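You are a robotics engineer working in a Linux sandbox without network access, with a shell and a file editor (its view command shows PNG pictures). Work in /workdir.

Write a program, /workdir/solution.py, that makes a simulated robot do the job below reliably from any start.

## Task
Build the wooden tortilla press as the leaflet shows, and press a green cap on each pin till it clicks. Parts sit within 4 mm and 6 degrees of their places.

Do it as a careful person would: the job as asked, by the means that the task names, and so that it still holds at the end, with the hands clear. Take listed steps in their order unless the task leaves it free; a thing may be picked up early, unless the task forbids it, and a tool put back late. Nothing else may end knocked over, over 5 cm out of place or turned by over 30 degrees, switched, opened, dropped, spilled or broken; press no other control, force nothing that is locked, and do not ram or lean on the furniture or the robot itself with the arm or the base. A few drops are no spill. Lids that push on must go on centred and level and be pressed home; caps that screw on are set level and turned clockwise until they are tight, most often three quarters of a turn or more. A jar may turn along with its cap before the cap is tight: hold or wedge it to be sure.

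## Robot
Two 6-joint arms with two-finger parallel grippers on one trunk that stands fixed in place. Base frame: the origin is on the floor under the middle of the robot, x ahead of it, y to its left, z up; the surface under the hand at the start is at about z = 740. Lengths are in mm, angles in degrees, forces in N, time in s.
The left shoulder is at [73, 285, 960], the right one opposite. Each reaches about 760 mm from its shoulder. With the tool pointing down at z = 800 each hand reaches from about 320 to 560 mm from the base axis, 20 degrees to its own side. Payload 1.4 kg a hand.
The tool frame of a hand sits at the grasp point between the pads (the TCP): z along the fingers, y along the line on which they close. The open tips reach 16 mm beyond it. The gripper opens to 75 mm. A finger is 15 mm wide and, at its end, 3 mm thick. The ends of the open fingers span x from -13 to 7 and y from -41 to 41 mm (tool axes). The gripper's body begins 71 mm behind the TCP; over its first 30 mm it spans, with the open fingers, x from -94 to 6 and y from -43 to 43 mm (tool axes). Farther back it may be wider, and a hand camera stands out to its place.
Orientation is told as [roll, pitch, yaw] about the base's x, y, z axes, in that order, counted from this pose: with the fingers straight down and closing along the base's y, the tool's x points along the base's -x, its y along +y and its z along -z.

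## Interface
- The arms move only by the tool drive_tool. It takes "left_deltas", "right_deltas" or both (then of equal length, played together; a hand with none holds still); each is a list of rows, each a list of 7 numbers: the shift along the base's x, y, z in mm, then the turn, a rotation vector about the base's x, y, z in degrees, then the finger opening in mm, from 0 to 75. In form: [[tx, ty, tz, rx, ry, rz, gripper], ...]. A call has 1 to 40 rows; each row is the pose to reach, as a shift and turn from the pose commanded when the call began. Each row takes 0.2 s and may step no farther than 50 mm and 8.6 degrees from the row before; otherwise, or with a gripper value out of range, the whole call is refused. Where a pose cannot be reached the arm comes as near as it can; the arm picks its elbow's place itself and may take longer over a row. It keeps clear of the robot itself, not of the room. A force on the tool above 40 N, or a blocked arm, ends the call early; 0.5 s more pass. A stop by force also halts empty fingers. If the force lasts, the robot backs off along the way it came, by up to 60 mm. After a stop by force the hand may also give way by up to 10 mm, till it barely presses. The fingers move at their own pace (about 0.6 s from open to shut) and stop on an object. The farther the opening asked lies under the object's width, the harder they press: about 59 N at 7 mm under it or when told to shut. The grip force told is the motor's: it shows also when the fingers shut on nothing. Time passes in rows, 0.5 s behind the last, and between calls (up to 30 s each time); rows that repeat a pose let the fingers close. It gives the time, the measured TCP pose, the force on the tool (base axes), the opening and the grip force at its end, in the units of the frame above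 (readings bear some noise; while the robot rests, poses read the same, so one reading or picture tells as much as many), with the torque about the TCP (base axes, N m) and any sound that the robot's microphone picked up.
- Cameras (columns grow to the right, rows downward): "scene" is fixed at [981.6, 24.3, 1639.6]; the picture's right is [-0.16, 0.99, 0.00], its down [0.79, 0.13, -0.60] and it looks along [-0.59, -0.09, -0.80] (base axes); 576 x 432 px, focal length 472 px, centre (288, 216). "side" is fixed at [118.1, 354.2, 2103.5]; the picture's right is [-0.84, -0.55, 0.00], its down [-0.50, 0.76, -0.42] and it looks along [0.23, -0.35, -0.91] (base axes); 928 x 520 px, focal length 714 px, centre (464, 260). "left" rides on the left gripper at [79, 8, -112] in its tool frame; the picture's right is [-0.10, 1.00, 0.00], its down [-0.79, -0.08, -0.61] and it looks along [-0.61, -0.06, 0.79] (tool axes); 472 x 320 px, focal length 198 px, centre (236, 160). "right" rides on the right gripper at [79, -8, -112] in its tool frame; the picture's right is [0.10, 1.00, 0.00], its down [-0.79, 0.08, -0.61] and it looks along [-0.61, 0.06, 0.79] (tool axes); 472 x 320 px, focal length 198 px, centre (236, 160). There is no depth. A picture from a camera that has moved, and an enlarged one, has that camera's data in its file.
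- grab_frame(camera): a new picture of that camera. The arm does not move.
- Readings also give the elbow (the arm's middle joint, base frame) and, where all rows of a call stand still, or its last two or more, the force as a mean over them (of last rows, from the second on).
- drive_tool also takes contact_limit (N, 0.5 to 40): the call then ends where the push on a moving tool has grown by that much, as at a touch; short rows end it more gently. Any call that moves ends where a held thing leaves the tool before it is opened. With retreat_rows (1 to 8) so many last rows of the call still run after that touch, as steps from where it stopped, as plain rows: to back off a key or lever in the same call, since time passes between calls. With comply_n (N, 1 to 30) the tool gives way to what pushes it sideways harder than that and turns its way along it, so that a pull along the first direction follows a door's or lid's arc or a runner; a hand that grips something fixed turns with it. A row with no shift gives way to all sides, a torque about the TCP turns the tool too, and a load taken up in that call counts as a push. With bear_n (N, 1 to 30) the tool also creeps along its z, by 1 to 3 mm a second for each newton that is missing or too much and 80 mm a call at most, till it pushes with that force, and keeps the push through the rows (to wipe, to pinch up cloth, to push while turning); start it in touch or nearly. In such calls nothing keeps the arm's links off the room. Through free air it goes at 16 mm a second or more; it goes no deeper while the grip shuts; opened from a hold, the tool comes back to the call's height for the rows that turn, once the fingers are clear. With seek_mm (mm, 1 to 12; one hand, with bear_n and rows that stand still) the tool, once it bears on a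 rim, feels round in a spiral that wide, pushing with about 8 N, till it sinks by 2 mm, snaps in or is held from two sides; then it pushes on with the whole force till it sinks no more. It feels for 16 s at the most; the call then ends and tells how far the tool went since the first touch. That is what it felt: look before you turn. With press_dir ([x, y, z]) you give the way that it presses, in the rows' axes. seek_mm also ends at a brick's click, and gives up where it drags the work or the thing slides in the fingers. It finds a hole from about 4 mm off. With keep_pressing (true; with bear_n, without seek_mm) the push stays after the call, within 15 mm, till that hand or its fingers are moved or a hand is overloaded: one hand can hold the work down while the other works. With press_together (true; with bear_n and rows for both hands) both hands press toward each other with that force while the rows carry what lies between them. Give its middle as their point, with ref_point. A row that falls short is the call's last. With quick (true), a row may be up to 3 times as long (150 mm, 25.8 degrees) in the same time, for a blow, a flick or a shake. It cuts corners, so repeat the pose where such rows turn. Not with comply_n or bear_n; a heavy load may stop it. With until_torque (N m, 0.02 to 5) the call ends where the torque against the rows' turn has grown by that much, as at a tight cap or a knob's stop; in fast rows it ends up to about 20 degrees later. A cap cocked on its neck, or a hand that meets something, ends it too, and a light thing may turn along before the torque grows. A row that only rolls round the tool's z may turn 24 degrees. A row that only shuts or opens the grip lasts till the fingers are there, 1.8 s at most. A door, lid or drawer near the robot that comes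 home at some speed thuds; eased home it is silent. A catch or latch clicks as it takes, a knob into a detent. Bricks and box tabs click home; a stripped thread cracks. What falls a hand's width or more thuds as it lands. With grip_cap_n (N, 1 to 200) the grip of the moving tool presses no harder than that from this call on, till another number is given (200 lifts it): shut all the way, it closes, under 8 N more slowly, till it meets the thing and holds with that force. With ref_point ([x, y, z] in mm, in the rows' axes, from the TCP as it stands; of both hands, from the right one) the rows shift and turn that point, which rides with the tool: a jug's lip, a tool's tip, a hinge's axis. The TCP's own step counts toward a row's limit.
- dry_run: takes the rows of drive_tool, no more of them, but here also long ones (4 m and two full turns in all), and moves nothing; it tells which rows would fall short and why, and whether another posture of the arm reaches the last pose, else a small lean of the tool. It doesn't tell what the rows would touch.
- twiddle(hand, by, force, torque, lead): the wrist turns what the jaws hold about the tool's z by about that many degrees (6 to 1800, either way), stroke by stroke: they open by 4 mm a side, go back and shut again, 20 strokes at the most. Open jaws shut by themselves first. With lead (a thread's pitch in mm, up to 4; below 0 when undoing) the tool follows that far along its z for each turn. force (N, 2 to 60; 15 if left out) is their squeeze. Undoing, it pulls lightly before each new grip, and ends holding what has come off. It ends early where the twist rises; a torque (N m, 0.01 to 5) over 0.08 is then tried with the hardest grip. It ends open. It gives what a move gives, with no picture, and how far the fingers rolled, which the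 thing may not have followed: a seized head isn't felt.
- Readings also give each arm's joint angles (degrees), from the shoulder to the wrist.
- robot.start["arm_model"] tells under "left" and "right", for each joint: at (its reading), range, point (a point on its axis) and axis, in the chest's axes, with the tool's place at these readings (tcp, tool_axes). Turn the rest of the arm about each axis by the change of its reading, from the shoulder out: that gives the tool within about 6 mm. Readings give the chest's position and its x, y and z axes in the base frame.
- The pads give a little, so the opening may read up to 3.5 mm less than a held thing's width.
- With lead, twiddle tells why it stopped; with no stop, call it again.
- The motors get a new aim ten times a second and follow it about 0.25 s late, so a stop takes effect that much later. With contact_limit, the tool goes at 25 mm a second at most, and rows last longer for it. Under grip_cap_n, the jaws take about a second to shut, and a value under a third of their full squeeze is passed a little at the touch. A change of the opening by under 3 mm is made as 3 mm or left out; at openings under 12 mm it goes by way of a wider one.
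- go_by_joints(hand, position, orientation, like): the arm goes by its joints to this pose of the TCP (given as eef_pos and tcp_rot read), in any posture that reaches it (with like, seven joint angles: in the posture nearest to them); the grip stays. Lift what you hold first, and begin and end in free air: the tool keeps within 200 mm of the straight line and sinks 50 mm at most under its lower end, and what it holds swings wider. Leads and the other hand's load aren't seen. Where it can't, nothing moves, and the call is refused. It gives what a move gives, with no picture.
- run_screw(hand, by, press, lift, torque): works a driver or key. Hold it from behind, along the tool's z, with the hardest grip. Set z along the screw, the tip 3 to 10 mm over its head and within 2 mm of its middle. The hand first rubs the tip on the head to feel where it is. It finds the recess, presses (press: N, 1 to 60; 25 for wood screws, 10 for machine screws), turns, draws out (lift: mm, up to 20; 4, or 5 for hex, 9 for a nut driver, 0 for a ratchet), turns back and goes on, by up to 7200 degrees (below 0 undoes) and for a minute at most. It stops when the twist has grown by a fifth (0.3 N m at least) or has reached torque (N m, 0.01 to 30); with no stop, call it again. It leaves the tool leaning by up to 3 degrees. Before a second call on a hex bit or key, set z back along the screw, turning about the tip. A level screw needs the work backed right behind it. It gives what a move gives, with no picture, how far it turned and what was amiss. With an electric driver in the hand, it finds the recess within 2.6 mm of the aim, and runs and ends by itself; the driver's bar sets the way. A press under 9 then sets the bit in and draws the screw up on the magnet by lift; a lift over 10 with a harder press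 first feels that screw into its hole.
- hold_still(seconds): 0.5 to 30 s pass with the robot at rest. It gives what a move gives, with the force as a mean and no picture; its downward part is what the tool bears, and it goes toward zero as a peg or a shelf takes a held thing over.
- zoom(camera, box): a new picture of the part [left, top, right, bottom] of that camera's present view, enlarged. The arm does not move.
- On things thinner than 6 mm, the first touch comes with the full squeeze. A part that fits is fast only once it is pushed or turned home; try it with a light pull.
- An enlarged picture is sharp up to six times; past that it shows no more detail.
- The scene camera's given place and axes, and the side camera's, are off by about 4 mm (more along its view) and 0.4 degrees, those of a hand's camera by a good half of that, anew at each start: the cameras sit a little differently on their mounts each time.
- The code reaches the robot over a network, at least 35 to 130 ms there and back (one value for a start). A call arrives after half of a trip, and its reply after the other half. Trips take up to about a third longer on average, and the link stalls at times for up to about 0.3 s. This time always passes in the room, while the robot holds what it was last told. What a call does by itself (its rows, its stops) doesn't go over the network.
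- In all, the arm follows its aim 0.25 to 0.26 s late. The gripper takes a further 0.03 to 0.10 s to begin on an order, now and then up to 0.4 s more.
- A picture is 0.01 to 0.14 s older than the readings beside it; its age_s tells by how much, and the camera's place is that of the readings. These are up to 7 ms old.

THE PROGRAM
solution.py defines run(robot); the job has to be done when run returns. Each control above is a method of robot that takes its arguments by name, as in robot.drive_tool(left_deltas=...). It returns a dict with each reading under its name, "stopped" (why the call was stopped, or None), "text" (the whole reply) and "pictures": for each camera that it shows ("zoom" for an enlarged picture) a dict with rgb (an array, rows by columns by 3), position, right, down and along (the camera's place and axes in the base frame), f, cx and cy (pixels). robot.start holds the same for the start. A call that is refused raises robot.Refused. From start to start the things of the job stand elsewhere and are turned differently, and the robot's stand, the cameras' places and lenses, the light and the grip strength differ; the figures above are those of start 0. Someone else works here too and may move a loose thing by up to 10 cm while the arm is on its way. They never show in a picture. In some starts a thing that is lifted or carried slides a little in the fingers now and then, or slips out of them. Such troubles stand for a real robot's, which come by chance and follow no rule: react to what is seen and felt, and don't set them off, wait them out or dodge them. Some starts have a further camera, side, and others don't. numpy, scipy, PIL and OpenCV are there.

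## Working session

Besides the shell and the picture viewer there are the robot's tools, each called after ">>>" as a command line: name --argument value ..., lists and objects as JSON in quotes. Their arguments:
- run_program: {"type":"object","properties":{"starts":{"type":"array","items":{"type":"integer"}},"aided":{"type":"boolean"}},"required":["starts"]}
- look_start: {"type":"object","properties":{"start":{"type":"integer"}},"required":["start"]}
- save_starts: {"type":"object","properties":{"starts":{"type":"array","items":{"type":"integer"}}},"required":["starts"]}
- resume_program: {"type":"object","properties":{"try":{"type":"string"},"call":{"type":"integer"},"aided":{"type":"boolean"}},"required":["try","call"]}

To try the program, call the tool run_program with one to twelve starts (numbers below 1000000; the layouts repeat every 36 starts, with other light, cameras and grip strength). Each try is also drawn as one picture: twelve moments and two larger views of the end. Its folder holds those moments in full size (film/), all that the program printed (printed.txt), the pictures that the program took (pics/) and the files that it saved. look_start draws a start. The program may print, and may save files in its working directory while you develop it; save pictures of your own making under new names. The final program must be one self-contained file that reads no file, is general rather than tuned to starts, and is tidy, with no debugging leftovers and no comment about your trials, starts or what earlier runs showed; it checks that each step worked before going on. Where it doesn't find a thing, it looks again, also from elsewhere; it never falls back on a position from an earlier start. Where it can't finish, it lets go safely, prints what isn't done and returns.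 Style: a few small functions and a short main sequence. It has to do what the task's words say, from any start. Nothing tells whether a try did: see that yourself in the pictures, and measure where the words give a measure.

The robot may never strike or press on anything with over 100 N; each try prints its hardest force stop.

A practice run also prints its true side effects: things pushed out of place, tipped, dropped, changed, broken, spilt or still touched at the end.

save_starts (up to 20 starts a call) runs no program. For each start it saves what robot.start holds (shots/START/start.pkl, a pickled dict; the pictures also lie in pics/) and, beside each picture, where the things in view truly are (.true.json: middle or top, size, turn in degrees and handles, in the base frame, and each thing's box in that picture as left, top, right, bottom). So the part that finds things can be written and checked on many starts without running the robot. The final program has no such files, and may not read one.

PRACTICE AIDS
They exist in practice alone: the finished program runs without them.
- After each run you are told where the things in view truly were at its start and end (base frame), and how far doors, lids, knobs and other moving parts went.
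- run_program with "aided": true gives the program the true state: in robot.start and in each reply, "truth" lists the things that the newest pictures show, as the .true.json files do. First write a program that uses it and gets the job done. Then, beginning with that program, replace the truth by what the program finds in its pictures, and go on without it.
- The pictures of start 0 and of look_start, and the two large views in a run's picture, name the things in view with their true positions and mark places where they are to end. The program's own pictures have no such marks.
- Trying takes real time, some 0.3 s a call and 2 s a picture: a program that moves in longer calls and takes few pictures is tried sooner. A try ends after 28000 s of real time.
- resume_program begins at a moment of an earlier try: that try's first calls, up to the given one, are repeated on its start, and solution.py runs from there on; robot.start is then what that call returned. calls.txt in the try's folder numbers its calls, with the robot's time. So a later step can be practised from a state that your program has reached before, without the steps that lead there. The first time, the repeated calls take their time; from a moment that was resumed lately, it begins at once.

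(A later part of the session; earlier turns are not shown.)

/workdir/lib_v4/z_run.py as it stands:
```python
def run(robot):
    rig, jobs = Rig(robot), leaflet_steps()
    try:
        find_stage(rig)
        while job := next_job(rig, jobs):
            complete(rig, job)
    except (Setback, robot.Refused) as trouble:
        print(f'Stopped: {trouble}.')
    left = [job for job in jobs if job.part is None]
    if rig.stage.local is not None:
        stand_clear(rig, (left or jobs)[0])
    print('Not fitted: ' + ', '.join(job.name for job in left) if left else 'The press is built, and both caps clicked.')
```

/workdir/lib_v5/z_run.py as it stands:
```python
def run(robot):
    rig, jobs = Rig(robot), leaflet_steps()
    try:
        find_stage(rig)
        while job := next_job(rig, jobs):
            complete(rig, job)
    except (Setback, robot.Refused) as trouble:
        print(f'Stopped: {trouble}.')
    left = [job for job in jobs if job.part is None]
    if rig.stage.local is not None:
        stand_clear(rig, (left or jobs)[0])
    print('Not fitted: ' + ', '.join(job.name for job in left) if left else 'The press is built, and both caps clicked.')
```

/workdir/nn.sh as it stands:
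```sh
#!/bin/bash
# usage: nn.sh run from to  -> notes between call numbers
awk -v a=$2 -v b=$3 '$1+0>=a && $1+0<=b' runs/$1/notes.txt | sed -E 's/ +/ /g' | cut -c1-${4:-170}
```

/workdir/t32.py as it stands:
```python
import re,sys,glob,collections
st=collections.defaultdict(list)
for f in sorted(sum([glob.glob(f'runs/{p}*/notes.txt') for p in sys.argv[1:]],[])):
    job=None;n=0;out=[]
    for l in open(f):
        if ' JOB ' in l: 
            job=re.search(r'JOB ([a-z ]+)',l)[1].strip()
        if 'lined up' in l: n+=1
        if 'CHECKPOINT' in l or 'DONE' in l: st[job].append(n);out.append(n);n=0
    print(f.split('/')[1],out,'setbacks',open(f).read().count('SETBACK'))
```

>>> run_program --starts '[54,57,61,58,55,59]' --aided true

```text
start 54: the program ran to its end; ended at 682 s after 549 calls; force stops 0; side effects: none; picture: runs/036_start54/film.png
truly, at the start (base frame, mm): short post middle [618.0, -101.0, 747.0], turned 87.0 degrees; short post middle [310.0, 298.0, 789.0], turned 95.0 degrees; tall post middle [237.0, 136.0, 802.0], turned 178.0 degrees; tall post middle [292.0, 200.0, 802.0], turned -69.0 degrees; press lid middle [427.0, 590.0, 775.0], turned -90.0 degrees; press lever middle [261.0, 372.0, 764.0], turned 94.0 degrees; hinge pin middle [385.0, 95.0, 762.0], turned -90.0 degrees; hinge pin middle [385.0, 25.0, 762.0], turned -90.0 degrees; pin cap middle [287.0, 95.0, 762.0], turned -90.0 degrees; pin cap middle [287.0, 25.0, 762.0], turned -90.0 degrees; tortilla press work board middle [377.0, 305.0, 753.0], turned -90.0 degrees; press bed middle [442.0, 305.0, 766.0], turned -90.0 degrees; folded teal t-shirt middle [363.0, -268.0, 771.0], turned -89.0 degrees; folded white t-shirt middle [361.0, -265.0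, 750.0], turned -91.0 degrees
truly, at the end (base frame, mm): short post middle [420.0, 417.0, 793.0], turned 90.0 degrees; short post middle [465.0, 417.0, 794.0], turned 90.0 degrees; tall post middle [420.0, 193.0, 806.0], turned -90.0 degrees; tall post middle [465.0, 193.0, 806.0], turned -90.0 degrees; press lid middle [443.0, 328.0, 803.0], turned -90.0 degrees; press lever middle [444.0, 317.0, 838.0], turned -90.0 degrees; hinge pin middle [441.0, 193.0, 838.0], turned -89.0 degrees; hinge pin middle [441.0, 417.0, 812.0], turned -90.0 degrees; pin cap middle [409.0, 520.0, 762.0], turned -97.0 degrees; pin cap middle [287.0, 25.0, 762.0], turned -90.0 degrees; folded teal t-shirt middle [363.0, -268.0, 771.0], turned -89.0 degrees; tortilla press work board middle [377.0, 305.0, 753.0], turned -90.0 degrees; press bed middle [442.0, 305.0, 766.0], turned -90.0 degrees; folded white t-shirt middle [361.0, -265.0, 750.0], turned -91.0 degrees; yellow t-shirt middle [610.0, -251.0, 768.0], its own corners (two of the hem, then the upper outer ends) [[547.0, -233.0, 742.0], [576.0, -320.0, 742.0], [606.0, -347.0, 741.0], [566.0, -169.0, 741.0]], the middle of its top edge [710.0, -272.0, 742.0], 20% lying open
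cap: no way to back the pin
cap: no way to back the pin
cap: no way to back the pin
cap: no way to back the pin
cap: no way to back the pin
cap: no way to back the pin
cap: no way to back the pin
cap: no way to back the pin
cap: the cap is not where it should be
cap: no way to back the pin
GAVE UP the cap could not be fitted

start 57: the program ran to its end; ended at 806 s after 667 calls; force stops 0; side effects: none; picture: runs/036_start57/film.png
truly, at the start (base frame, mm): short post middle [579.0, -172.0, 759.0], turned 92.0 degrees; short post middle [517.0, -303.0, 789.0], turned -67.0 degrees; tall post middle [243.0, -200.0, 802.0], turned -90.0 degrees; tall post middle [395.0, -294.0, 802.0], turned -132.0 degrees; press lid middle [530.0, 335.0, 775.0], turned -102.0 degrees; press lever middle [287.0, 126.0, 764.0], turned -90.0 degrees; hinge pin middle [385.0, -155.0, 762.0], turned -90.0 degrees; hinge pin middle [385.0, -225.0, 762.0], turned -90.0 degrees; pin cap middle [286.0, -155.0, 762.0], turned -90.0 degrees; pin cap middle [286.0, -225.0, 762.0], turned -90.0 degrees; tortilla press work board middle [377.0, 55.0, 753.0], turned -90.0 degrees; press bed middle [442.0, 55.0, 766.0], turned -90.0 degrees; folded teal t-shirt middle [363.0, -518.0, 771.0], turned -89.0 degrees; folded white t-shirt middle [361.0, -515.0, 750.0], turned -91.0 degrees
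truly, at the end (base frame, mm): short post middle [420.0, 167.0, 793.0], turned 90.0 degrees; short post middle [464.0, 167.0, 793.0], turned -90.0 degrees; tall post middle [420.0, -57.0, 806.0], turned -90.0 degrees; tall post middle [465.0, -57.0, 806.0], turned -90.0 degrees; press lid middle [443.0, 79.0, 803.0], turned -90.0 degrees; press lever middle [443.0, 66.0, 838.0], turned -90.0 degrees; hinge pin middle [440.0, 167.0, 812.0], turned -89.0 degrees; hinge pin middle [441.0, -57.0, 838.0], turned -90.0 degrees; pin cap middle [482.0, 168.0, 812.0], turned -89.0 degrees; pin cap middle [483.0, -57.0, 838.0], turned -90.0 degrees; folded teal t-shirt middle [363.0, -518.0, 771.0], turned -89.0 degrees; folded white t-shirt middle [361.0, -515.0, 750.0], turned -91.0 degrees; yellow t-shirt middle [610.0, -501.0, 768.0], its own corners (two of the hem, then the upper outer ends) [[547.0, -483.0, 742.0], [575.0, -570.0, 742.0], [606.0, -597.0, 741.0], [566.0, -419.0, 741.0]], the middle of its top edge [709.0, -522.0, 742.0], 20% lying open

start 61: the program ran to its end; ended at 985 s after 767 calls; force stops 0; side effects: none; picture: runs/036_start61/film.png
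truly, at the start (base frame, mm): short post middle [456.0, -190.0, 789.0], turned -104.0 degrees; short post middle [535.0, -103.0, 789.0], turned 2.0 degrees; tall post middle [524.0, -145.0, 802.0], turned 136.0 degrees; tall post middle [341.0, -252.0, 802.0], turned 96.0 degrees; press lid middle [383.0, 389.0, 775.0], turned -74.0 degrees; press lever middle [269.0, 81.0, 764.0], turned 104.0 degrees; hinge pin middle [385.0, -105.0, 762.0], turned -90.0 degrees; hinge pin middle [385.0, -175.0, 762.0], turned -90.0 degrees; pin cap middle [286.0, -105.0, 762.0], turned -90.0 degrees; pin cap middle [286.0, -175.0, 762.0], turned -90.0 degrees; folded teal t-shirt middle [363.0, -468.0, 771.0], turned -89.0 degrees; folded white t-shirt middle [361.0, -465.0, 750.0], turned -91.0 degrees; tortilla press work board middle [377.0, 105.0, 753.0], turned -90.0 degrees; press bed middle [442.0, 105.0, 766.0], turned -90.0 degrees; yellow t-shirt middle [610.0, -451.0, 768.0], its own corners (two of the hem, then the upper outer ends) [[547.0, -433.0, 742.0], [575.0, -520.0, 742.0], [606.0, -547.0, 741.0], [566.0, -369.0, 741.0]], the middle of its top edge [709.0, -472.0, 742.0], 20% lying open
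truly, at the end (base frame, mm): short post middle [465.0, 217.0, 793.0], turned -90.0 degrees; short post middle [421.0, 217.0, 793.0], turned 90.0 degrees; tall post middle [465.0, -7.0, 806.0], turned 90.0 degrees; tall post middle [421.0, -7.0, 806.0], turned 90.0 degrees; press lid middle [442.0, 127.0, 803.0], turned -90.0 degrees; press lever middle [444.0, 116.0, 838.0], turned -90.0 degrees; hinge pin middle [442.0, 216.0, 812.0], turned -91.0 degrees; hinge pin middle [441.0, -8.0, 838.0], turned -90.0 degrees; pin cap middle [484.0, 216.0, 812.0], turned -91.0 degrees; pin cap middle [483.0, -8.0, 838.0], turned -89.0 degrees; folded teal t-shirt middle [363.0, -468.0, 771.0], turned -89.0 degrees; folded white t-shirt middle [361.0, -465.0, 750.0], turned -91.0 degrees; yellow t-shirt middle [610.0, -451.0, 768.0], its own corners (two of the hem, then the upper outer ends) [[547.0, -433.0, 742.0], [575.0, -520.0, 742.0], [606.0, -547.0, 741.0], [566.0, -369.0, 741.0]], the middle of its top edge [709.0, -472.0, 742.0], 20% lying open; press bed middle [442.0, 105.0, 766.0], turned -90.0 degrees; tortilla press work board middle [377.0, 105.0, 753.0], turned -90.0 degrees
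tall post: the short post is not to be found
tall post: the tall post is not where it should be

start 58: the program ran to its end; ended at 842 s after 656 calls; force stops 0; side effects: none; picture: runs/036_start58/film.png
truly, at the start (base frame, mm): short post middle [349.0, -359.0, 789.0], turned 147.0 degrees; short post middle [518.0, -354.0, 789.0], turned 46.0 degrees; tall post middle [702.0, -313.0, 747.0], turned 104.0 degrees; tall post middle [425.0, -347.0, 802.0], turned 104.0 degrees; press lid middle [576.0, 308.0, 775.0], turned -117.0 degrees; press lever middle [342.0, 74.0, 764.0], turned 96.0 degrees; hinge pin middle [485.0, -205.0, 762.0], turned -90.0 degrees; hinge pin middle [485.0, -275.0, 762.0], turned -90.0 degrees; pin cap middle [386.0, -205.0, 762.0], turned -90.0 degrees; pin cap middle [386.0, -275.0, 762.0], turned -90.0 degrees; tortilla press work board middle [477.0, 5.0, 753.0], turned -90.0 degrees; press bed middle [542.0, 5.0, 766.0], turned -90.0 degrees; folded teal t-shirt middle [463.0, -568.0, 771.0], turned -89.0 degrees; folded white t-shirt middle [461.0, -565.0, 750.0], turned -91.0 degrees
truly, at the end (base frame, mm): short post middle [521.0, 117.0, 793.0], turned 90.0 degrees; short post middle [565.0, 117.0, 793.0], turned 90.0 degrees; tall post middle [521.0, -107.0, 806.0], turned 90.0 degrees; tall post middle [565.0, -108.0, 806.0], turned 90.0 degrees; press lid middle [543.0, 28.0, 803.0], turned -90.0 degrees; press lever middle [544.0, 16.0, 838.0], turned -90.0 degrees; hinge pin middle [542.0, 117.0, 812.0], turned -91.0 degrees; hinge pin middle [541.0, -108.0, 838.0], turned -91.0 degrees; pin cap middle [583.0, 116.0, 812.0], turned -91.0 degrees; pin cap middle [583.0, -108.0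, 838.0], turned -90.0 degrees; folded teal t-shirt middle [463.0, -568.0, 771.0], turned -89.0 degrees; folded white t-shirt middle [461.0, -565.0, 750.0], turned -91.0 degrees
lid: stopped in row 10 (right hand): the arm was blocked; the commanded pose is now the measured one

start 55: the program ran to its end; ended at 3345 s after 1307 calls; force stops 0; side effects: none; picture: runs/036_start55/film.png
truly, at the start (base frame, mm): short post middle [333.0, -302.0, 789.0], turned 178.0 degrees; short post middle [442.0, -342.0, 789.0], turned 78.0 degrees; tall post middle [675.0, -360.0, 747.0], turned -109.0 degrees; tall post middle [496.0, -274.0, 802.0], turned -169.0 degrees; press lid middle [442.0, 338.0, 775.0], turned 74.0 degrees; press lever middle [359.0, 7.0, 764.0], turned -95.0 degrees; hinge pin middle [435.0, -155.0, 762.0], turned -90.0 degrees; hinge pin middle [435.0, -225.0, 762.0], turned -90.0 degrees; pin cap middle [336.0, -155.0, 762.0], turned -90.0 degrees; pin cap middle [336.0, -225.0, 762.0], turned -90.0 degrees; folded teal t-shirt middle [413.0, -518.0, 771.0], turned -89.0 degrees; tortilla press work board middle [427.0, 55.0, 753.0], turned -90.0 degrees; folded white t-shirt middle [411.0, -515.0, 750.0], turned -91.0 degrees; press bed middle [492.0, 55.0, 766.0], turned -90.0 degrees
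truly, at the end (base frame, mm): short post middle [333.0, -302.0, 789.0], turned 178.0 degrees; short post middle [442.0, -342.0, 789.0], turned 78.0 degrees; tall post middle [675.0, -360.0, 747.0], turned -109.0 degrees; tall post middle [496.0, -274.0, 802.0], turned -169.0 degrees; press lid middle [442.0, 338.0, 775.0], turned 74.0 degrees; press lever middle [359.0, 7.0, 764.0], turned -95.0 degrees; hinge pin middle [435.0, -155.0, 762.0], turned -90.0 degrees; hinge pin middle [435.0, -225.0, 762.0], turned -90.0 degrees; pin cap middle [336.0, -155.0, 762.0], turned -90.0 degrees; pin cap middle [336.0, -225.0, 762.0], turned -90.0 degrees; folded teal t-shirt middle [413.0, -518.0, 771.0], turned -89.0 degrees; folded white t-shirt middle [411.0, -515.0, 750.0], turned -91.0 degrees
tall post: the cap is not to be found
tall post: the cap is not to be found
tall post: the cap is not to be found
tall post: the cap is not to be found
tall post: the cap is not to be found
tall post: the cap is not to be found
tall post: the cap is not to be found
tall post: the cap is not to be found
tall post: the cap is not to be found
tall post: the cap is not to be found
GAVE UP the tall post could not be fitted

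start 59: the program ran to its end; ended at 820 s after 657 calls; force stops 0; side effects: none; picture: runs/036_start59/film.png
truly, at the start (base frame, mm): short post middle [529.0, -164.0, 789.0], turned 122.0 degrees; short post middle [416.0, -388.0, 789.0], turned -123.0 degrees; tall post middle [229.0, -214.0, 802.0], turned 84.0 degrees; tall post middle [521.0, -356.0, 802.0], turned -141.0 degrees; press lid middle [494.0, 280.0, 775.0], turned -23.0 degrees; press lever middle [248.0, 164.0, 764.0], turned -85.0 degrees; hinge pin middle [385.0, -205.0, 762.0], turned -90.0 degrees; hinge pin middle [385.0, -275.0, 762.0], turned -90.0 degrees; pin cap middle [286.0, -205.0, 762.0], turned -90.0 degrees; pin cap middle [286.0, -275.0, 762.0], turned -90.0 degrees; tortilla press work board middle [377.0, 5.0, 753.0], turned -90.0 degrees; press bed middle [442.0, 5.0, 766.0], turned -90.0 degrees; leaflet middle [690.0, -70.0, 873.0], turned -97.0 degrees; folded teal t-shirt middle [363.0, -568.0, 771.0], turned -89.0 degrees; folded white t-shirt middle [361.0, -565.0, 750.0], turned -91.0 degrees
truly, at the end (base frame, mm): short post middle [464.0, 117.0, 793.0], turned 90.0 degrees; short post middle [421.0, 117.0, 793.0], turned -90.0 degrees; tall post middle [421.0, -107.0, 806.0], turned 90.0 degrees; tall post middle [465.0, -107.0, 806.0], turned -90.0 degrees; press lid middle [443.0, 29.0, 803.0], turned -90.0 degrees; press lever middle [444.0, 15.0, 838.0], turned -90.0 degrees; hinge pin middle [442.0, 118.0, 812.0], turned -90.0 degrees; hinge pin middle [441.0, -107.0, 838.0], turned -90.0 degrees; pin cap middle [483.0, 117.0, 812.0], turned -90.0 degrees; pin cap middle [483.0, -108.0, 838.0], turned -90.0 degrees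; folded teal t-shirt middle [363.0, -568.0, 771.0], turned -89.0 degrees; folded white t-shirt middle [361.0, -565.0, 750.0], turned -91.0 degrees; yellow t-shirt middle [610.0, -551.0, 768.0], its own corners (two of the hem, then the upper outer ends) [[547.0, -533.0, 742.0], [575.0, -620.0, 742.0], [606.0, -647.0, 741.0], [566.0, -469.0, 741.0]], the middle of its top edge [709.0, -572.0, 742.0], 20% lying open
```

```bash
cd /workdir && python3 t32.py 036; ./nn.sh 036_start55 0 130 260 | head -60
```

```text
036_start54 [1, 1, 1, 1, 1, 1, 5, 1] setbacks 10
036_start55 [] setbacks 10
036_start57 [1, 5, 1, 1, 1, 1, 4, 2, 1, 1] setbacks 0
036_start58 [1, 1, 1, 2, 4, 1, 3, 1, 1, 1] setbacks 1
036_start59 [1, 4, 1, 1, 5, 1, 1, 1, 1, 1] setbacks 0
036_start61 [3, 6, 1, 1, 5, 2, 2, 2, 1, 1] setbacks 2
5 JOB tall post (21.8, -112, 54.1) 0
40 leaflet [0. 0.4 0.3 0.5 0.6 0.3 0.8 0.3 0.4 0.3 0.5 0.5 0.3 0.8 0.8 0.7 0.7] 0
40 lid [0. 0.9 0.9 0.1 0.4 0.4 0.9 0.9 0.4 0.4 0. 0.1 0.5 0.9 0.4 0. 0. ] 0.45
40 lever [0. 0.7 0.7 0.6 0.7 0.7 0.5 0. 0.7 0.6 0. 0.5 0. 0.7 0. 0.7 0.6] 0.56
40 pin [0. 0.8 0.8 0.4 0.5 0.8 0.4 0.4 0.7 0.8 0.4 0. 0.4 0.8 0. 0. 0.8] 0.0
40 pin [0. 0.8 0.5 0.8 0.4 0.7 0.4 0.5 0.4 0.4 0. 0.4 0.4 0.8 0. 0. 0.8] 0.0
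40 cap [0. 0.8 0.5 0.4 0.4 0.4 0.4 0.8 0.7 0.6 0.4 0.6 0.6 0.6 0.6 0.4 0.3 0.5 0.3 0. 0.5 0.6 0.3 0.6 0.4 0.5 0.3 0.2 0.1 0.5 0.4 0.3 0.2 0.2 0.1 0.1 0.1 0.1 0.2 0.2 0.3 0.8 0.8 0.8 0.8] 0.75
40 cap [0. 0.3 0.3 0.3 0.2 0.1 0.3 0.2 0.2 0.1 0.1 0.1 0.2 0.2 0.3 0.1 0.2 0.2 0.2 0.2 0.3 0.2 0.1 0.2 0.1 0.1 0.2 0.2 0.2 0.3 0.3 0.1 0.2 0.1 0.1 0.2 0.2 0.1 0.2 0.2 0.2 0.3 0.2 0.2 0.3 0.3 0.3 0.2 0.3 0.3 0.3 0.3 0.3 0.3 0.3 0. 0.4 0.3 0.3 0.4 0.2 0.2
 0.1 0.3 0.3 0.2 0.2 0.3 0.3 0.1 0.1 0.2 0.2 0.3 0.2 0.2 0.2 0.3 0.3 0.1 0.2 0.2 0.4 0.3 0.3 0.5 0.4 0.4 0.5] 0.44
40 tall post [0. 0.9 0.9 0.9 0.4 0.3 0.4 0.9 0.4 0.6 0.2 0.7 0.6 0.9 0.9 0.4 0.4] 0.43
40 tall post [0. 0.9 0.4 0.3 0.4 0.4 0.2 0.6 0.5 0.2 0.2 0.6 0.5 0.9 0.9 0.4 0.4] 0.37
40 short post [0. 1. 0.7 1. 0. 1. 0.4 0.9 0.4 0.4 0.3 0.3 0.6 1. 1. 0.4 0.4] 0.4
40 short post [0. 0.9 0.4 0.3 0.9 0.4 0.3 0. 0.3 0.2 0. 0.3 0. 0.9 0.9 0.5 0.5] 0.46
75 cap [0. 0.3 0.1 0.2 0.2 0.2 0.1 0.2 0.2 0.2 0.1 0.2 0.2 0.1 0.2 0.2 0.2 0.2 0.2 0.1 0.2 0.2 0. 0. 0.2 0.1 0.2 0.2 0.2 0.3 0.2 0.2 0.1 0.2 0. 0.2 0.2 0.1 0.2 0.1 0.2 0.4 0.2 0.2 0.4 0.3 0.2 0.4 0. 0.2 0.3 0.2 0.2 0.1 0.2 0.1 0.2 0. 0.3 0.2 0.2 0.3
 0.2 0.2 0.2 0.2 0.1 0.3 0.2 0. 0.2 0.2 0.2 0.2 0.2 0.1 0.3 0.1 0. 0.2 0.2 0.2 0.2 0.2 0.3 0.3 0.2 0.2 0.3] 0.27
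80 cap [0. 0.3 0.1 0.2 0.2 0.1 0.2 0.2 0.2 0.1 0.2 0.2 0.2 0.2 0.2 0.2 0. 0. 0.2 0.2 0.2 0.2 0.1 0.2 0.1 0.2 0.2 0.3 0.2 0.2 0.2 0. 0.2 0.3 0.2 0.2 0.1 0.2 0.2 0.2 0.2 0.4 0.3 0.3 0.4 0.3 0.2 0. 0.4 0.2 0.3 0.2 0.2 0.1 0. 0.2 0.1 0.2 0.2 0.3 0.2 0.3
 0.3 0.2 0.3 0.3 0.2 0.2 0.2 0.1 0.2 0.1 0.2 0.2 0. 0.4 0.2 0.2 0. 0.1 0.1 0.2 0.3 0.2 0.2 0.4 0.2 0.2 0.4] 0.22
115 cap [0. 0.4 0.3 0.1 0.2 0.2 0.2 0.2 0.1 0.1 0.2 0.1 0.2 0.1 0.2 0.2 0.3 0. 0.2 0.3 0.2 0.2 0.1 0.2 0.1 0.2 0.2 0.2 0.2 0.1 0.1 0.2 0.2 0.2 0.2 0. 0.2 0.2 0.2 0.2 0.2 0.4 0.3 0.3 0.4 0.3 0.3 0.3 0.3 0.1 0.3 0.2 0. 0.1 0.3 0.2 0. 0.1 0.2 0.2 0.2 0.3
 0.3 0.1 0.3 0.2 0.1 0.3 0.2 0.2 0.2 0.2 0.2 0.2 0.2 0.3 0.2 0.2 0.3 0.1 0.1 0.2 0.1 0.2 0.2 0.3 0.2 0.2 0.3] 0.24
120 cap [0. 0.3 0.4 0.1 0.2 0.2 0.2 0.2 0.2 0.2 0.1 0.2 0.1 0.2 0.2 0.2 0.2 0.2 0.1 0.1 0. 0.2 0. 0.2 0.1 0.2 0.2 0.2 0. 0.1 0.1 0.2 0.3 0.2 0.2 0.3 0.2 0.2 0.2 0.2 0.2 0.4 0.3 0.3 0.4 0.3 0.3 0.3 0.1 0.2 0. 0.2 0.2 0. 0.2 0.2 0.2 0.2 0.3 0.3 0.3 0.1
 0.1 0.3 0.2 0.2 0.3 0.1 0.2 0.1 0.3 0.2 0.2 0.2 0.1 0.1 0.2 0.2 0.1 0.2 0.1 0.1 0.2 0.2 0.2 0.3 0.2 0.2 0.3] 0.23
125 cap [0. 0.3 0.4 0.1 0.2 0.2 0.2 0.2 0.2 0.2 0.1 0.1 0.2 0.2 0.2 0.2 0.2 0. 0.2 0.2 0.2 0. 0.2 0.1 0.2 0.2 0.1 0.2 0.2 0.3 0.2 0. 0.2 0.1 0.2 0.1 0.2 0.3 0.2 0.2 0.3 0.4 0.3 0.3 0.4 0.3 0.3 0.3 0.1 0. 0.2 0.3 0.2 0. 0.2 0.2 0.2 0.2 0.3 0.1 0.3 0.3
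 0.2 0.1 0.1 0.3 0.2 0.2 0.3 0.1 0.3 0.2 0.3 0.1 0.2 0.2 0.2 0.2 0.1 0.2 0.2 0.2 0.1 0.2 0.1 0.3 0.2 0.2 0.3] 0.24
130 cap [0. 0.3 0.4 0.1 0.2 0.2 0.2 0.2 0.2 0.1 0.2 0.1 0.2 0.2 0.2 0.2 0.2 0. 0.2 0. 0.2 0.2 0.2 0.2 0.2 0.2 0.1 0.2 0.2 0.1 0.2 0.2 0. 0.2 0.2 0.2 0.1 0.2 0.2 0.1 0.3 0.4 0.3 0.3 0.4 0.3 0.3 0.3 0. 0. 0.1 0.2 0.3 0.2 0.2 0. 0.3 0.1 0.2 0.2 0.2 0.1
 0.3 0.3 0.2 0. 0.3 0.2 0.3 0.1 0.2 0.1 0.3 0.2 0.3 0.2 0.2 0.3 0.1 0.3 0.2 0.1 0.3 0.2 0.2 0.3 0.2 0.2 0.3] 0.23
 0.2 0.2 0. 0.2 0.3 0.1 0.3 0.3 0.2 0.2 0.3 0.2 0.3 0.2 0.1 0.2 0.2 0.2 0.1 0.2 0.1 0.3 0.1 0.4 0.2 0.2 0.4] 0.22
 0.1 0.2 0.3 0.1 0.3 0.1 0.2 0.2 0.2 0.2 0.2 0.2 0.3 0.1 0.2 0.3 0.2 0.2 0.1 0.1 0.1 0.2 0.2 0.3 0.3 0.3 0.3] 0.3
 0.2 0. 0.2 0.2 0.1 0.2 0.2 0.2 0.1 0.2 0.3 0.2 0.3 0.2 0.1 0.3 0.1 0.2 0.2 0.1 0.3 0.2 0.1 0.3 0.3 0.3 0.3] 0.3
 0.2 0.2 0.2 0.3 0.2 0.1 0.2 0.1 0.3 0.2 0.1 0.2 0.3 0.2 0.1 0.1 0.2 0.3 0.4 0.3 0.3 0.2 0.3 0.4 0.2 0.2 0.4] 0.24
 0.3 0.1 0.2 0.2 0.3 0.1 0.3 0.3 0.3 0. 0.3 0.3 0.1 0.1 0.3 0.2 0.2 0.2 0.2 0.2 0.3 0.2 0.1 0.3 0.2 0.2 0.3] 0.21
 0.3 0.2 0.2 0.1 0.1 0.2 0.1 0.1 0. 0.2 0.3 0.3 0.3 0.1 0.3 0.3 0.3 0.2 0.1 0.3 0.2 0.2 0.1 0.3 0.2 0.2 0.3] 0.24
 0.3 0.3 0.2 0.1 0.2 0.2 0.2 0.3 0. 0.1 0.2 0.3 0.3 0.1 0.3 0.3 0.2 0.1 0.3 0.1 0.3 0.3 0.2 0.3 0.2 0.2 0.3] 0.24
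 0.3 0.3 0.3 0.2 0.3 0.2 0.1 0.2 0.1 0. 0.3 0.1 0.3 0.3 0.3 0.2 0.3 0.2 0.1 0.1 0.3 0.2 0.2 0.4 0.3 0.3 0.4] 0.25
 0.1 0.1 0.3 0.2 0.1 0.3 0.2 0.2 0.2 0. 0.1 0.3 0.2 0.3 0.2 0.3 0.2 0.2 0.1 0.3 0.2 0.1 0.1 0.3 0.3 0.3 0.3] 0.26
 0.2 0.3 0. 0.2 0.1 0.2 0.2 0.2 0.2 0.2 0.3 0.2 0.2 0.2 0.3 0.2 0.2 0.2 0.2 0.2 0. 0.2 0.1 0.3 0.3 0.3 0.3] 0.25
 0.2 0.3 0.3 0.2 0.3 0.2 0.1 0.2 0.3 0.2 0.3 0.2 0.2 0.2 0.2 0.1 0.2 0.1 0.2 0.3 0.2 0.2 0.2 0.2 0.2 0.2 0.2] 0.23
 0. 0.2 0.1 0.2 0.1 0.2 0.2 0.3 0.2 0.3 0.1 0.2 0.2 0.2 0.3 0.1 0.2 0.1 0.1 0.2 0.2 0.3 0. 0.2 0.2 0.2 0.2] 0.24
 0.2 0.1 0.1 0.2 0.2 0.1 0.2 0.2 0.3 0.2 0.1 0.2 0.2 0.1 0.2 0.1 0.2 0.3 0.3 0.2 0.1 0.3 0.2 0.3 0.2 0.2 0.3] 0.17
 0.1 0.2 0.2 0.2 0.3 0.2 0.3 0.2 0.1 0.2 0.1 0.2 0.2 0.1 0.2 0.2 0.1 0.2 0.2 0.4 0.2 0.3 0.3 0.3 0.3 0.3 0.3] 0.28
 0.2 0.2 0.2 0.3 0.2 0.3 0.1 0.2 0.1 0.1 0.3 0.2 0.2 0.3 0.2 0.2 0.1 0.3 0.2 0.3 0.3 0.3 0.2 0.3 0.3 0.3 0.3] 0.26
 0.2 0.2 0.2 0.3 0.1 0.2 0.3 0.1 0.2 0.2 0.1 0.2 0.2 0.2 0. 0.3 0.2 0.3 0.2 0.3 0.3 0.1 0.1 0.3 0.3 0.3 0.3] 0.26
 0.2 0.2 0.2 0.1 0. 0.3 0.3 0.1 0.2 0.3 0.2 0.2 0.4 0.2 0.2 0.3 0.4 0.2 0.3 0.1 0.2 0.1 0.2 0.3 0.3 0.3 0.3] 0.26
 0.3 0.2 0.3 0.2 0.3 0.3 0.2 0.2 0.1 0.2 0.2 0.3 0.3 0. 0.2 0.2 0.3 0.2 0.2 0.2 0.2 0.2 0.2 0.3 0.3 0.3 0.3] 0.3
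 0.2 0.1 0.2 0.3 0.2 0.3 0.2 0.2 0. 0.2 0.1 0.3 0.2 0.2 0.2 0.2 0.2 0.3 0.2 0.3 0.3 0.3 0.1 0.3 0.2 0.2 0.3] 0.3
 0.3 0.3 0.1 0.2 0.2 0.3 0.3 0.1 0.2 0.2 0.3 0. 0. 0.2 0.3 0.2 0.2 0.3 0.2 0.3 0.2 0.3 0.3 0.3 0.3 0.3 0.3] 0.25
 0.2 0.2 0.3 0.3 0.3 0.2 0.3 0.2 0.3 0.3 0.2 0.2 0. 0.2 0.3 0.2 0.3 0.3 0.3 0.2 0.2 0.3 0.1 0.3 0.3 0.3 0.3] 0.26
 0.1 0.3 0. 0.2 0.2 0.3 0.2 0.2 0.3 0.2 0.3 0.3 0.2 0.2 0.3 0.2 0.2 0.2 0.3 0.2 0.3 0.2 0.3 0.3 0.2 0.2 0.3] 0.24
 0.1 0.3 0.2 0.2 0.3 0.3 0.3 0.2 0.3 0.2 0.3 0.2 0.2 0.2 0.3 0.2 0.3 0.2 0.3 0.3 0.1 0.3 0.2 0.3 0.2 0.2 0.3] 0.24
 0.2 0.3 0.1 0. 0.3 0.2 0.2 0.2 0.3 0.3 0.3 0.1 0.2 0.3 0.2 0.2 0.3 0.2 0.2 0.3 0.3 0.3 0.1 0.3 0.2 0.2 0.3] 0.24
 0.2 0.3 0.3 0.2 0.2 0. 0.3 0.2 0.1 0.3 0.2 0.3 0.2 0.3 0.3 0.2 0.3 0.3 0.2 0.2 0.3 0. 0.3 0.3 0.2 0.2 0.3] 0.24
 0.3 0.2 0.3 0.2 0.2 0.3 0.1 0.3 0.3 0.2 0.2 0.2 0.2 0.2 0.2 0.3 0.3 0.2 0.3 0.2 0.2 0.2 0.2 0.3 0.3 0.3 0.3] 0.31
 0.2 0. 0.3 0.2 0.2 0.2 0.3 0.3 0.3 0.2 0.3 0.2 0.3 0.2 0.3 0.3 0.2 0.2 0.1 0.2 0. 0.3 0.2 0.3 0.3 0.3 0.3] 0.31
 0.3 0.2 0. 0.3 0.1 0.1 0.3 0.2 0.2 0.2 0.2 0.3 0.3 0.2 0. 0.2 0.3 0.3 0.3 0.2 0.3 0.2 0.3 0.4 0.3 0.3 0.4] 0.32
 0.2 0. 0.2 0.2 0.2 0.3 0.3 0.3 0.3 0.3 0.2 0.1 0.2 0.2 0.3 0. 0.2 0.3 0. 0.3 0.3 0.2 0.3 0.4 0.3 0.3 0.4] 0.29
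 0.3 0.3 0.3 0.3 0.3 0.3 0. 0.2 0.3 0.3 0.2 0.2 0.3 0.3 0.2 0.3 0.3 0.1 0.2 0.3 0.3 0.1 0.2 0.3 0.2 0.2 0.3] 0.23
 0.3 0.3 0.3 0.2 0. 0.3 0.2 0.2 0.3 0.3 0.3 0.2 0.3 0.3 0.2 0.3 0.2 0.2 0.3 0.3 0.3 0.2 0.3 0.3 0.3 0.3 0.3] 0.32
 0.3 0.3 0.3 0.2 0.3 0.1 0.2 0.3 0.3 0.3 0.2 0.3 0.2 0.2 0.3 0. 0.3 0.3 0.2 0.3 0.3 0.2 0.2 0.3 0.3 0.3 0.3] 0.31
 0.2 0.4 0.2 0.3 0.3 0.3 0.3 0.3 0.3 0. 0.3 0.3 0.2 0.3 0.3 0.2 0.3 0.3 0.3 0.3 0.2 0.3 0.3 0.3 0.3 0.3 0.3] 0.32
 0.2 0.1 0.1 0.2 0.2 0.2 0.3 0.2 0.1 0.3 0.3 0.1 0.3 0.1 0.2 0.1 0.2 0.1 0.1 0.2 0.2 0.3 0.2 0.4 0.3 0.3 0.4] 0.3
 0.3 0.3 0.1 0.2 0.2 0.3 0.2 0.2 0.1 0.3 0.4 0.2 0.2 0.2 0.1 0.1 0.1 0.3 0. 0.2 0.2 0. 0.2 0.2 0.3 0.3 0.2] 0.3
```

```bash
cd /workdir && grep -n -E "JOB|SETBACK|STOPPED|CHECKPOINT|TEXT|brace" runs/036_start54/notes.txt | cut -c1-200 | tail -32; ./nn.sh 036_start61 0 200 200 | grep -v -E "step|lined" | head -70
```

```text
59:114 JOB tall post (-21.8, -112, 54.1) 0
77:145 CHECKPOINT tall post 191.5
78:145 JOB short post (-21.8, 112, 41.5) 0
112:236 CHECKPOINT short post 317.5
113:236 JOB lid (0, 0, 28) 0
134:281 CHECKPOINT lid 354.6
135:281 JOB pin (-0.8, 112, 61.3) 0
160:325 CHECKPOINT pin 407.8
161:325 JOB lever (0, 11.5, 86) 0
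200:387 CHECKPOINT lever 473.1
201:387 JOB pin (-0.8, -112, 86.3) 0
226:431 CHECKPOINT pin 531.5
227:431 JOB cap (40.2, 112, 61.3) 0
235:445 SETBACK no way to back the pin
236:445 JOB cap (40.2, 112, 61.3) 1
247:473 SETBACK no way to back the pin
248:473 JOB cap (40.2, 112, 61.3) 2
251:477 SETBACK no way to back the pin
252:477 JOB cap (40.2, 112, 61.3) 3
255:481 SETBACK no way to back the pin
256:481 JOB cap (40.2, 112, 61.3) 4
259:485 SETBACK no way to back the pin
260:485 JOB cap (40.2, 112, 61.3) 5
263:489 SETBACK no way to back the pin
264:489 JOB cap (40.2, 112, 61.3) 6
267:493 SETBACK no way to back the pin
268:493 JOB cap (40.2, 112, 61.3) 7
281:522 SETBACK no way to back the pin
282:522 JOB cap (40.2, 112, 61.3) 8
288:530 SETBACK the cap is not where it should be
289:530 JOB cap (40.2, 112, 61.3) 9
293:536 SETBACK no way to back the pin
5 JOB tall post (21.8, -112, 54.1) 0
40 leaflet [0. 0.8 0.3 0. 0.6 0.8 0.3 0.5 0.4 0.4 0.3 0.4 0.3 0.8 0.8 0.5 0.5] 0
40 lid [0. 0.9 0.9 0. 0.6 0.9 0.6 0. 0.6 0.9 0.6 0.6 0. 0.9 0. 0. 0. ] 0.0
40 lever [0. 0.6 0.8 0.8 0.7 0.6 0.8 0.6 0.5 0.6 0.8 0.6 0. 0.8 0.7 0.8 0.8] 0.76
40 pin [0. 0.8 0.8 0. 0.5 0.4 0. 0.5 0. 0.4 0.4 0. 0.3 0.8 0. 0. 0.8] 0.0
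40 pin [0. 0.8 0.5 0.4 0.3 0. 0.7 0. 0.3 0.6 0.3 0. 0. 0.8 0.3 0.3 0.8] 0.27
40 cap [0. 0.7 0.8 0.3 0.3 0.4 0. 0.6 0.3 0.4 0.4 0. 0.4 0.5 0.8 0.6 0.8 0.4 0.3 0. 0.5 0.6 0.2 0.2 0.2 0.2 0.2 0.2 0.2 0.3 0.3 0.2 0.3 0.2 0.2 0.1 0.1 0.5 0.2 0.2 0.2 0.8 0.8 0.8 0.8] 0.76
40 cap [0. 0.7 0.3 0.3 0.4 0. 0. 0.5 0.8 0.4 0.3 0.2 0.2 0.2 0.2 0.2 0.2 0.2 0.3 0.3 0.2 0.3 0.2 0.2 0.1 0.1 0.5 0.2 0.2 0.2 0.2 0.2 0.2 0.7 0.2 0. 0.2 0.2 0.2 0.3 0.2 0.8 0.7 0.7 0.8] 0.74
40 tall post [0. 0.9 0.9 0.9 0.3 0.9 0.9 0.4 0.4 0.4 0.4 0. 0. 0.9 0.9 0.6 0.6] 0.58
40 tall post [0. 0.9 0.3 0.9 0.9 0.4 0. 0. 0.3 0.5 0.3 0.4 0.4 0.9 0.9 0.5 0.5] 0.5
40 short post [0. 0.9 0. 0.4 0. 0. 0.4 0.5 0. 0. 0.6 0. 0.3 0.9 0.9 0.5 0.5] 0.5
40 short post [0. 0. 0.4 0. 0. 0.4 0.5 0. 0. 0.6 0. 0.3 0.4 0. 0. 0.6 0.6] 0.0
45 lever [0. 1. 1. 1. 1. 0. 1. 0. 0. 1. 0. 0. 0. 1. 1. 0.9 1. 0.9] 0.86
48 cap [0. 0.8 0.4 0.8 0.5 0.5 0.6 0.5 0.8 0.2 0.4 0.3 0. 0.2 0.3 0.3 0.3 0.3 0.2 0.3 0. 0.2 0.2 0.2 0.2 0. 0.3 0.4 0. 0.4 0.3 0.3 0.2 0.2 0.2 0.3 0.1 0.1 0.2 0.3 0.2 0.3 0.8 0.7 0.7 0.8] 0.65
51 cap [0. 0.8 0.5 0.8 0.5 0.6 0.6 0.5 0.8 0.6 0.4 0.6 0.3 0.3 0.4 0. 0.5 0.5 0.3 0.3 0.1 0.2 0.2 0.2 0. 0.2 0.2 0. 0. 0.2 0.3 0. 0.6 0. 0.2 0.2 0.2 0.2 0.4 0.2 0.2 0.2 0.8 0.7 0.7 0.8] 0.69
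56 short post [0. 0.3 0.4 0.2 0.1 0.1 0.2 0.2 0.1 0.4 0. 0.3 0. 0.2 0.5 0.4 0.2 0.2 0.2 0. 0. 0. 0.3 0.2 0.1 0.3 0.3 0.3 0.2 0.3 0.5 0.5 0.2 0.2] 0.22
61 short post [ 0. 0.2 0.3 0.2 0.4 0.1 0. 0. 0.1 0.1 0. 0.2 0.1 0. 0. 0. 0.4 0.4 0.3 0.4 0.1 0. 0.1 0. 0.4 0. 0.1 0. 0. -0. 0.3 0. 0. 0. ] 0.0
66 short post [ 0. 0.1 0.2 0. 0. 0.4 0.1 0. 0.2 0. 0. 0. 0.1 -0. 0.4 0.4 0.3 0.3 0.3 0. 0.4 0.2 0. 0. 0.5 0. 0. 0.1 0.1 0.1 0.5 0.5 0.3 0.3] 0.31
70 short post [0. 0.1 0.1 0. 0.5 0. 0. 0.1 0. 0. 0.3 0.1 0.2 0.2 0.4 0.4 0. 0. 0.3 0. 0.4 0.1 0. 0.2 0. 0. 0. 0. 0.1 0. 0. 0. 0. 0. ] 0.0
70 SETBACK the short post is not to be found
70 JOB tall post (21.8, -112, 54.1) 1
75 short post [0. 0.5 0.4 0. 0.3 0. 0.3 0. 0.4 0. 0. 0. 0.5 0. 0.5 0. 0. 0. 0.4 0. 0. 0.5 0. 0. 0.4 0. 0.4 0. 0. 0. 0. 0. 0. 0. ] 0.0
78 short post [0. 0.4 0. 0.2 0. 0.3 0. 0. 0. 0.4 0. 0. 0. 0. 0.4 0. 0.3 0.3 0.4 0. 0.3 0. 0. 0. 0. 0. 0.4 0. 0. 0. 0. 0. 0. 0. ] 0.0
83 short post [0. 0.5 0. 0. 0.4 0. 0. 0. 0.1 0. 0. 0.4 0. 0.3 0. 0. 0.3 0.3 0. 0. 0. 0. 0.5 0. 0. 0. 0. 0. 0. 0. 0. 0. 0. 0. ] 0.0
118 short post [0. 0.5 0. 0. 0. 0.4 0. 0.3 0.5 0. 0. 0.5 0. 0.4 0.6 0.6 0.7 0.7] 0.58
121 short post [0. 0.7 0.6 0.6 0.4 0.5 0.3 0.4 0.3 0.5 0.4 0.4 0.4 0.5 0.7 0.6 0.5 0.6] 0.55
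121 plan tall post 3.61 0 [(0, 1, 34), (1, 1, 34)] 2
121 plan tall post 3.51 0 [(0, 1, 36), (1, 1, 36)] 2
125 confirm tall post 0.81 392 [ 0.7 0.1 -0.1 0.2 -0.7 0.1] [0.1 0.1 0.1 0.1 0.2 0.4]
127 arrive [-1.4 0.6 -0.7 -0.1 -0.1 -0.2]
128 width 31.2
132 confirm tall post 0.87 384 [ 0.3 -0.4 0.8 -0.6 0.4 0.1] [0.2 0.1 0.1 0.1 0.1 0.3]
132 plan tall post 3.09 0 [(0, 1, 376), (1, 1, 376)] 2
136 confirm tall post 0.69 292 [-1.1 -0.2 0.5 0.1 -0.9 -0.7] [0.3 0.1 0.1 0.1 0.3 0.4]
136 again tall post 0.69 290 [-1.2 -0.2 0.5 0.2 -1. -1.3] [0.7 0.6 0.5 0.4 0.6 0.6 0.4 0.7 0.5 0.5 0.4 0.5 0.5 0.5 0.5 0.4 0.5 0.5 0.4 0.3 0.4 0.4 0.4 0.6 0.5 0.6 0.5 0.6 0.7 0.4 0.5 0.4 0.5 0.4 0.5 0
140 confirm tall post 0.71 295 [ 0. 0. -0.1 0. 0. 0.3] [0.3 0.1 0.1 0.1 0.3 0.4]
140 again tall post 0.69 304 [ 1. 0.1 -1.2 -0.1 2.6 -0.5] [0.7 0.7 0.7 0.7 0.6 0.7 0.5 0.7 0.6 0.6 0.7 0.7 0.6 0.6 0.7 0.6 0.5 0.5 0.7 0.7 0.7 0.7 0.5 0.7 0.7 0.7 0.7 0.7 0.7 0.7 0.7 0.7 0.7 0.6 0.7 0
153 confirm tall post 0.71 299 [-0.9 0. 0.8 0.1 -1.1 0.2] [0.3 0.1 0.1 0.1 0.3 0.3]
153 again tall post 0.71 295 [-1.1 -0. 0.9 0.2 -1.4 0.1] [0.7 0.6 0.6 0.7 0.6 0.7 0.7 0.7 0.6 0.6 0.7 0.6 0.7 0.7 0.6 0.7 0.6 0.6 0.6 0.6 0.6 0.7 0.7 0.7 0.7 0.6 0.7 0.7 0.7 0.6 0.7 0.7 0.5 0.7 0.6 0.
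166 confirm tall post 0.71 301 [ 0. 0. 0.3 0. -0.9 0.2] [0.2 0.1 0.1 0.1 0.3 0.3]
166 again tall post 0.71 302 [-0.2 -0. 0.4 0.1 -1.1 0. ] [0.7 0.7 0.7 0.7 0.7 0.6 0.6 0.7 0.7 0.6 0.7 0.7 0.6 0.7 0.7 0.6 0.7 0.7 0.6 0.7 0.7 0.7 0.7 0.7 0.4 0.7 0.7 0.7 0.7 0.7 0.7 0.6 0.5 0.7 0.7 0.
177 sideways [ 1.1 0. -1.6]
183 confirm tall post 0.57 314 [ 0.7 -0.1 -2.7 -0.1 0. 0.8] [0.2 0.1 0.2 0.2 0.4 0.7]
183 again tall post 0.56 315 [ 0.9 0. -2.8 -0.1 -0.3 2.1] [0.6 0.6 0.6 0.6 0.4 0.5 0.6 0.5 0.5 0.3 0.6 0.3 0.6 0.4 0.5 0.6 0.4 0.5 0.4 0.5 0.4 0.3 0.5 0.5 0.2 0.6 0.4 0.6 0.6 0.4 0.5 0.3 0.6 0.4 0.4 0
183 SETBACK the tall post is not where it should be
183 JOB tall post (21.8, -112, 54.1) 2
189 tall post [0. 0.6 0.6 0.5 0.3 0.4 0. 0.2 0.2 0. 0.5 0.3 0. 0.4 0.4 0. 0. 0. 0. 0.4 0.3 0.4 0.5 0.4 0.3 0.4 0.4 0.3 0.5 0.5 0.3 0. 0. 0. 0. ] 0.0
194 tall post [0. 0.5 0.5 0.5 0. 0.5 0.1 0.3 0.3 0. 0.2 0.3 0. 0.4 0. 0. 0. 0. 0. 0.4 0.2 0.2 0.3 0.4 0.5 0.3 0.2 0.3 0.4 0.4 0.4 0. 0. 0. 0. ] 0.0
199 tall post [0. 0.6 0.6 0.5 0.2 0.3 0.4 0.4 0.3 0.4 0. 0.2 0.2 0. 0. 0. 0. 0. 0. ] 0.0
```

```bash
cd /workdir && ls && wc -l lib/*.py && cat build.sh final.sh
```

```text
__pycache__
an1.py
an2.py
an3.py
an4.py
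an5.py
an6.py
an7.py
build.sh
cache
cal0.pkl
cal1.pkl
cal2.pkl
cal4.pkl
cal_test.py
cams0.pkl
ck.py
devlog.py
dimfit.py
dims.py
dry.py
ed.py
final.sh
final_v1.py
grip.py
kin0.py
lib
lib_v1
lib_v2
lib_v3
lib_v4
lib_v5
load.py
logtools.py
lst.py
m.png
m1.png
mkviews.py
mkworld.py
mont.py
nn.sh
par.sh
pics
pics.py
rect.py
runs
shots
showlog.py
solution.py
src
start0
t1.py
t10.py
t11.py
t12.py
t13.py
t14.py
t15.py
t16.py
t17.py
t18.py
t19.py
t2.py
t20.py
t21.py
t22.py
t23.py
t24.py
t25.py
t26.py
t27.py
t28.py
t29.py
t3.py
t30.py
t31.py
t32.py
t33.py
t34.py
t35.py
t36.py
t37.py
t38.py
t39.py
t4.py
t40.py
t41.py
t42.py
t43.py
t44.py
t45.py
t46.py
t47.py
t48.py
t49.py
t5.py
t50.py
t51.py
t6.py
t7.py
t8.py
t9.py
vis0.py
xa.py
xb.py
xc.py
xcommon.py
xd.py
xe.py
xf.py
xg.py
xh.py
xi.py
xj.py
xk.py
   82 lib/a_geometry.py
   85 lib/b2_parts.py
  118 lib/b_shapes.py
  189 lib/c_vision.py
  167 lib/d_arm.py
  101 lib/e_rig.py
  141 lib/f_motion.py
   81 lib/g_look.py
  196 lib/h_find.py
   61 lib/i_survey.py
  171 lib/j_plan.py
   84 lib/k_jobs.py
  151 lib/l_handle.py
   53 lib/m_cap.py
   99 lib/n_main.py
   12 lib/z_run.py
 1791 total
#!/bin/bash
# usage: build.sh [extra files...]  -> solution.py
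cd /workdir
cat lib/a_geometry.py lib/b_shapes.py lib/c_vision.py lib/b2_parts.py lib/d_arm.py lib/e_rig.py lib/f_motion.py lib/g_look.py $(ls lib/[h-y]_*.py 2>/dev/null) "$@" > solution.py
python3 -m py_compile solution.py && wc -l solution.py
#!/bin/bash
# the final program: the library without its notes
cd /workdir && ./build.sh lib/z_run.py >/dev/null && grep -v "note(" solution.py > /tmp/s.py && cp /tmp/s.py solution.py && python3 -m py_compile solution.py && wc -l solution.py && (python3 -m pyflakes solution.py 2>/dev/null; awk 'length>130' solution.py | wc -l)
```

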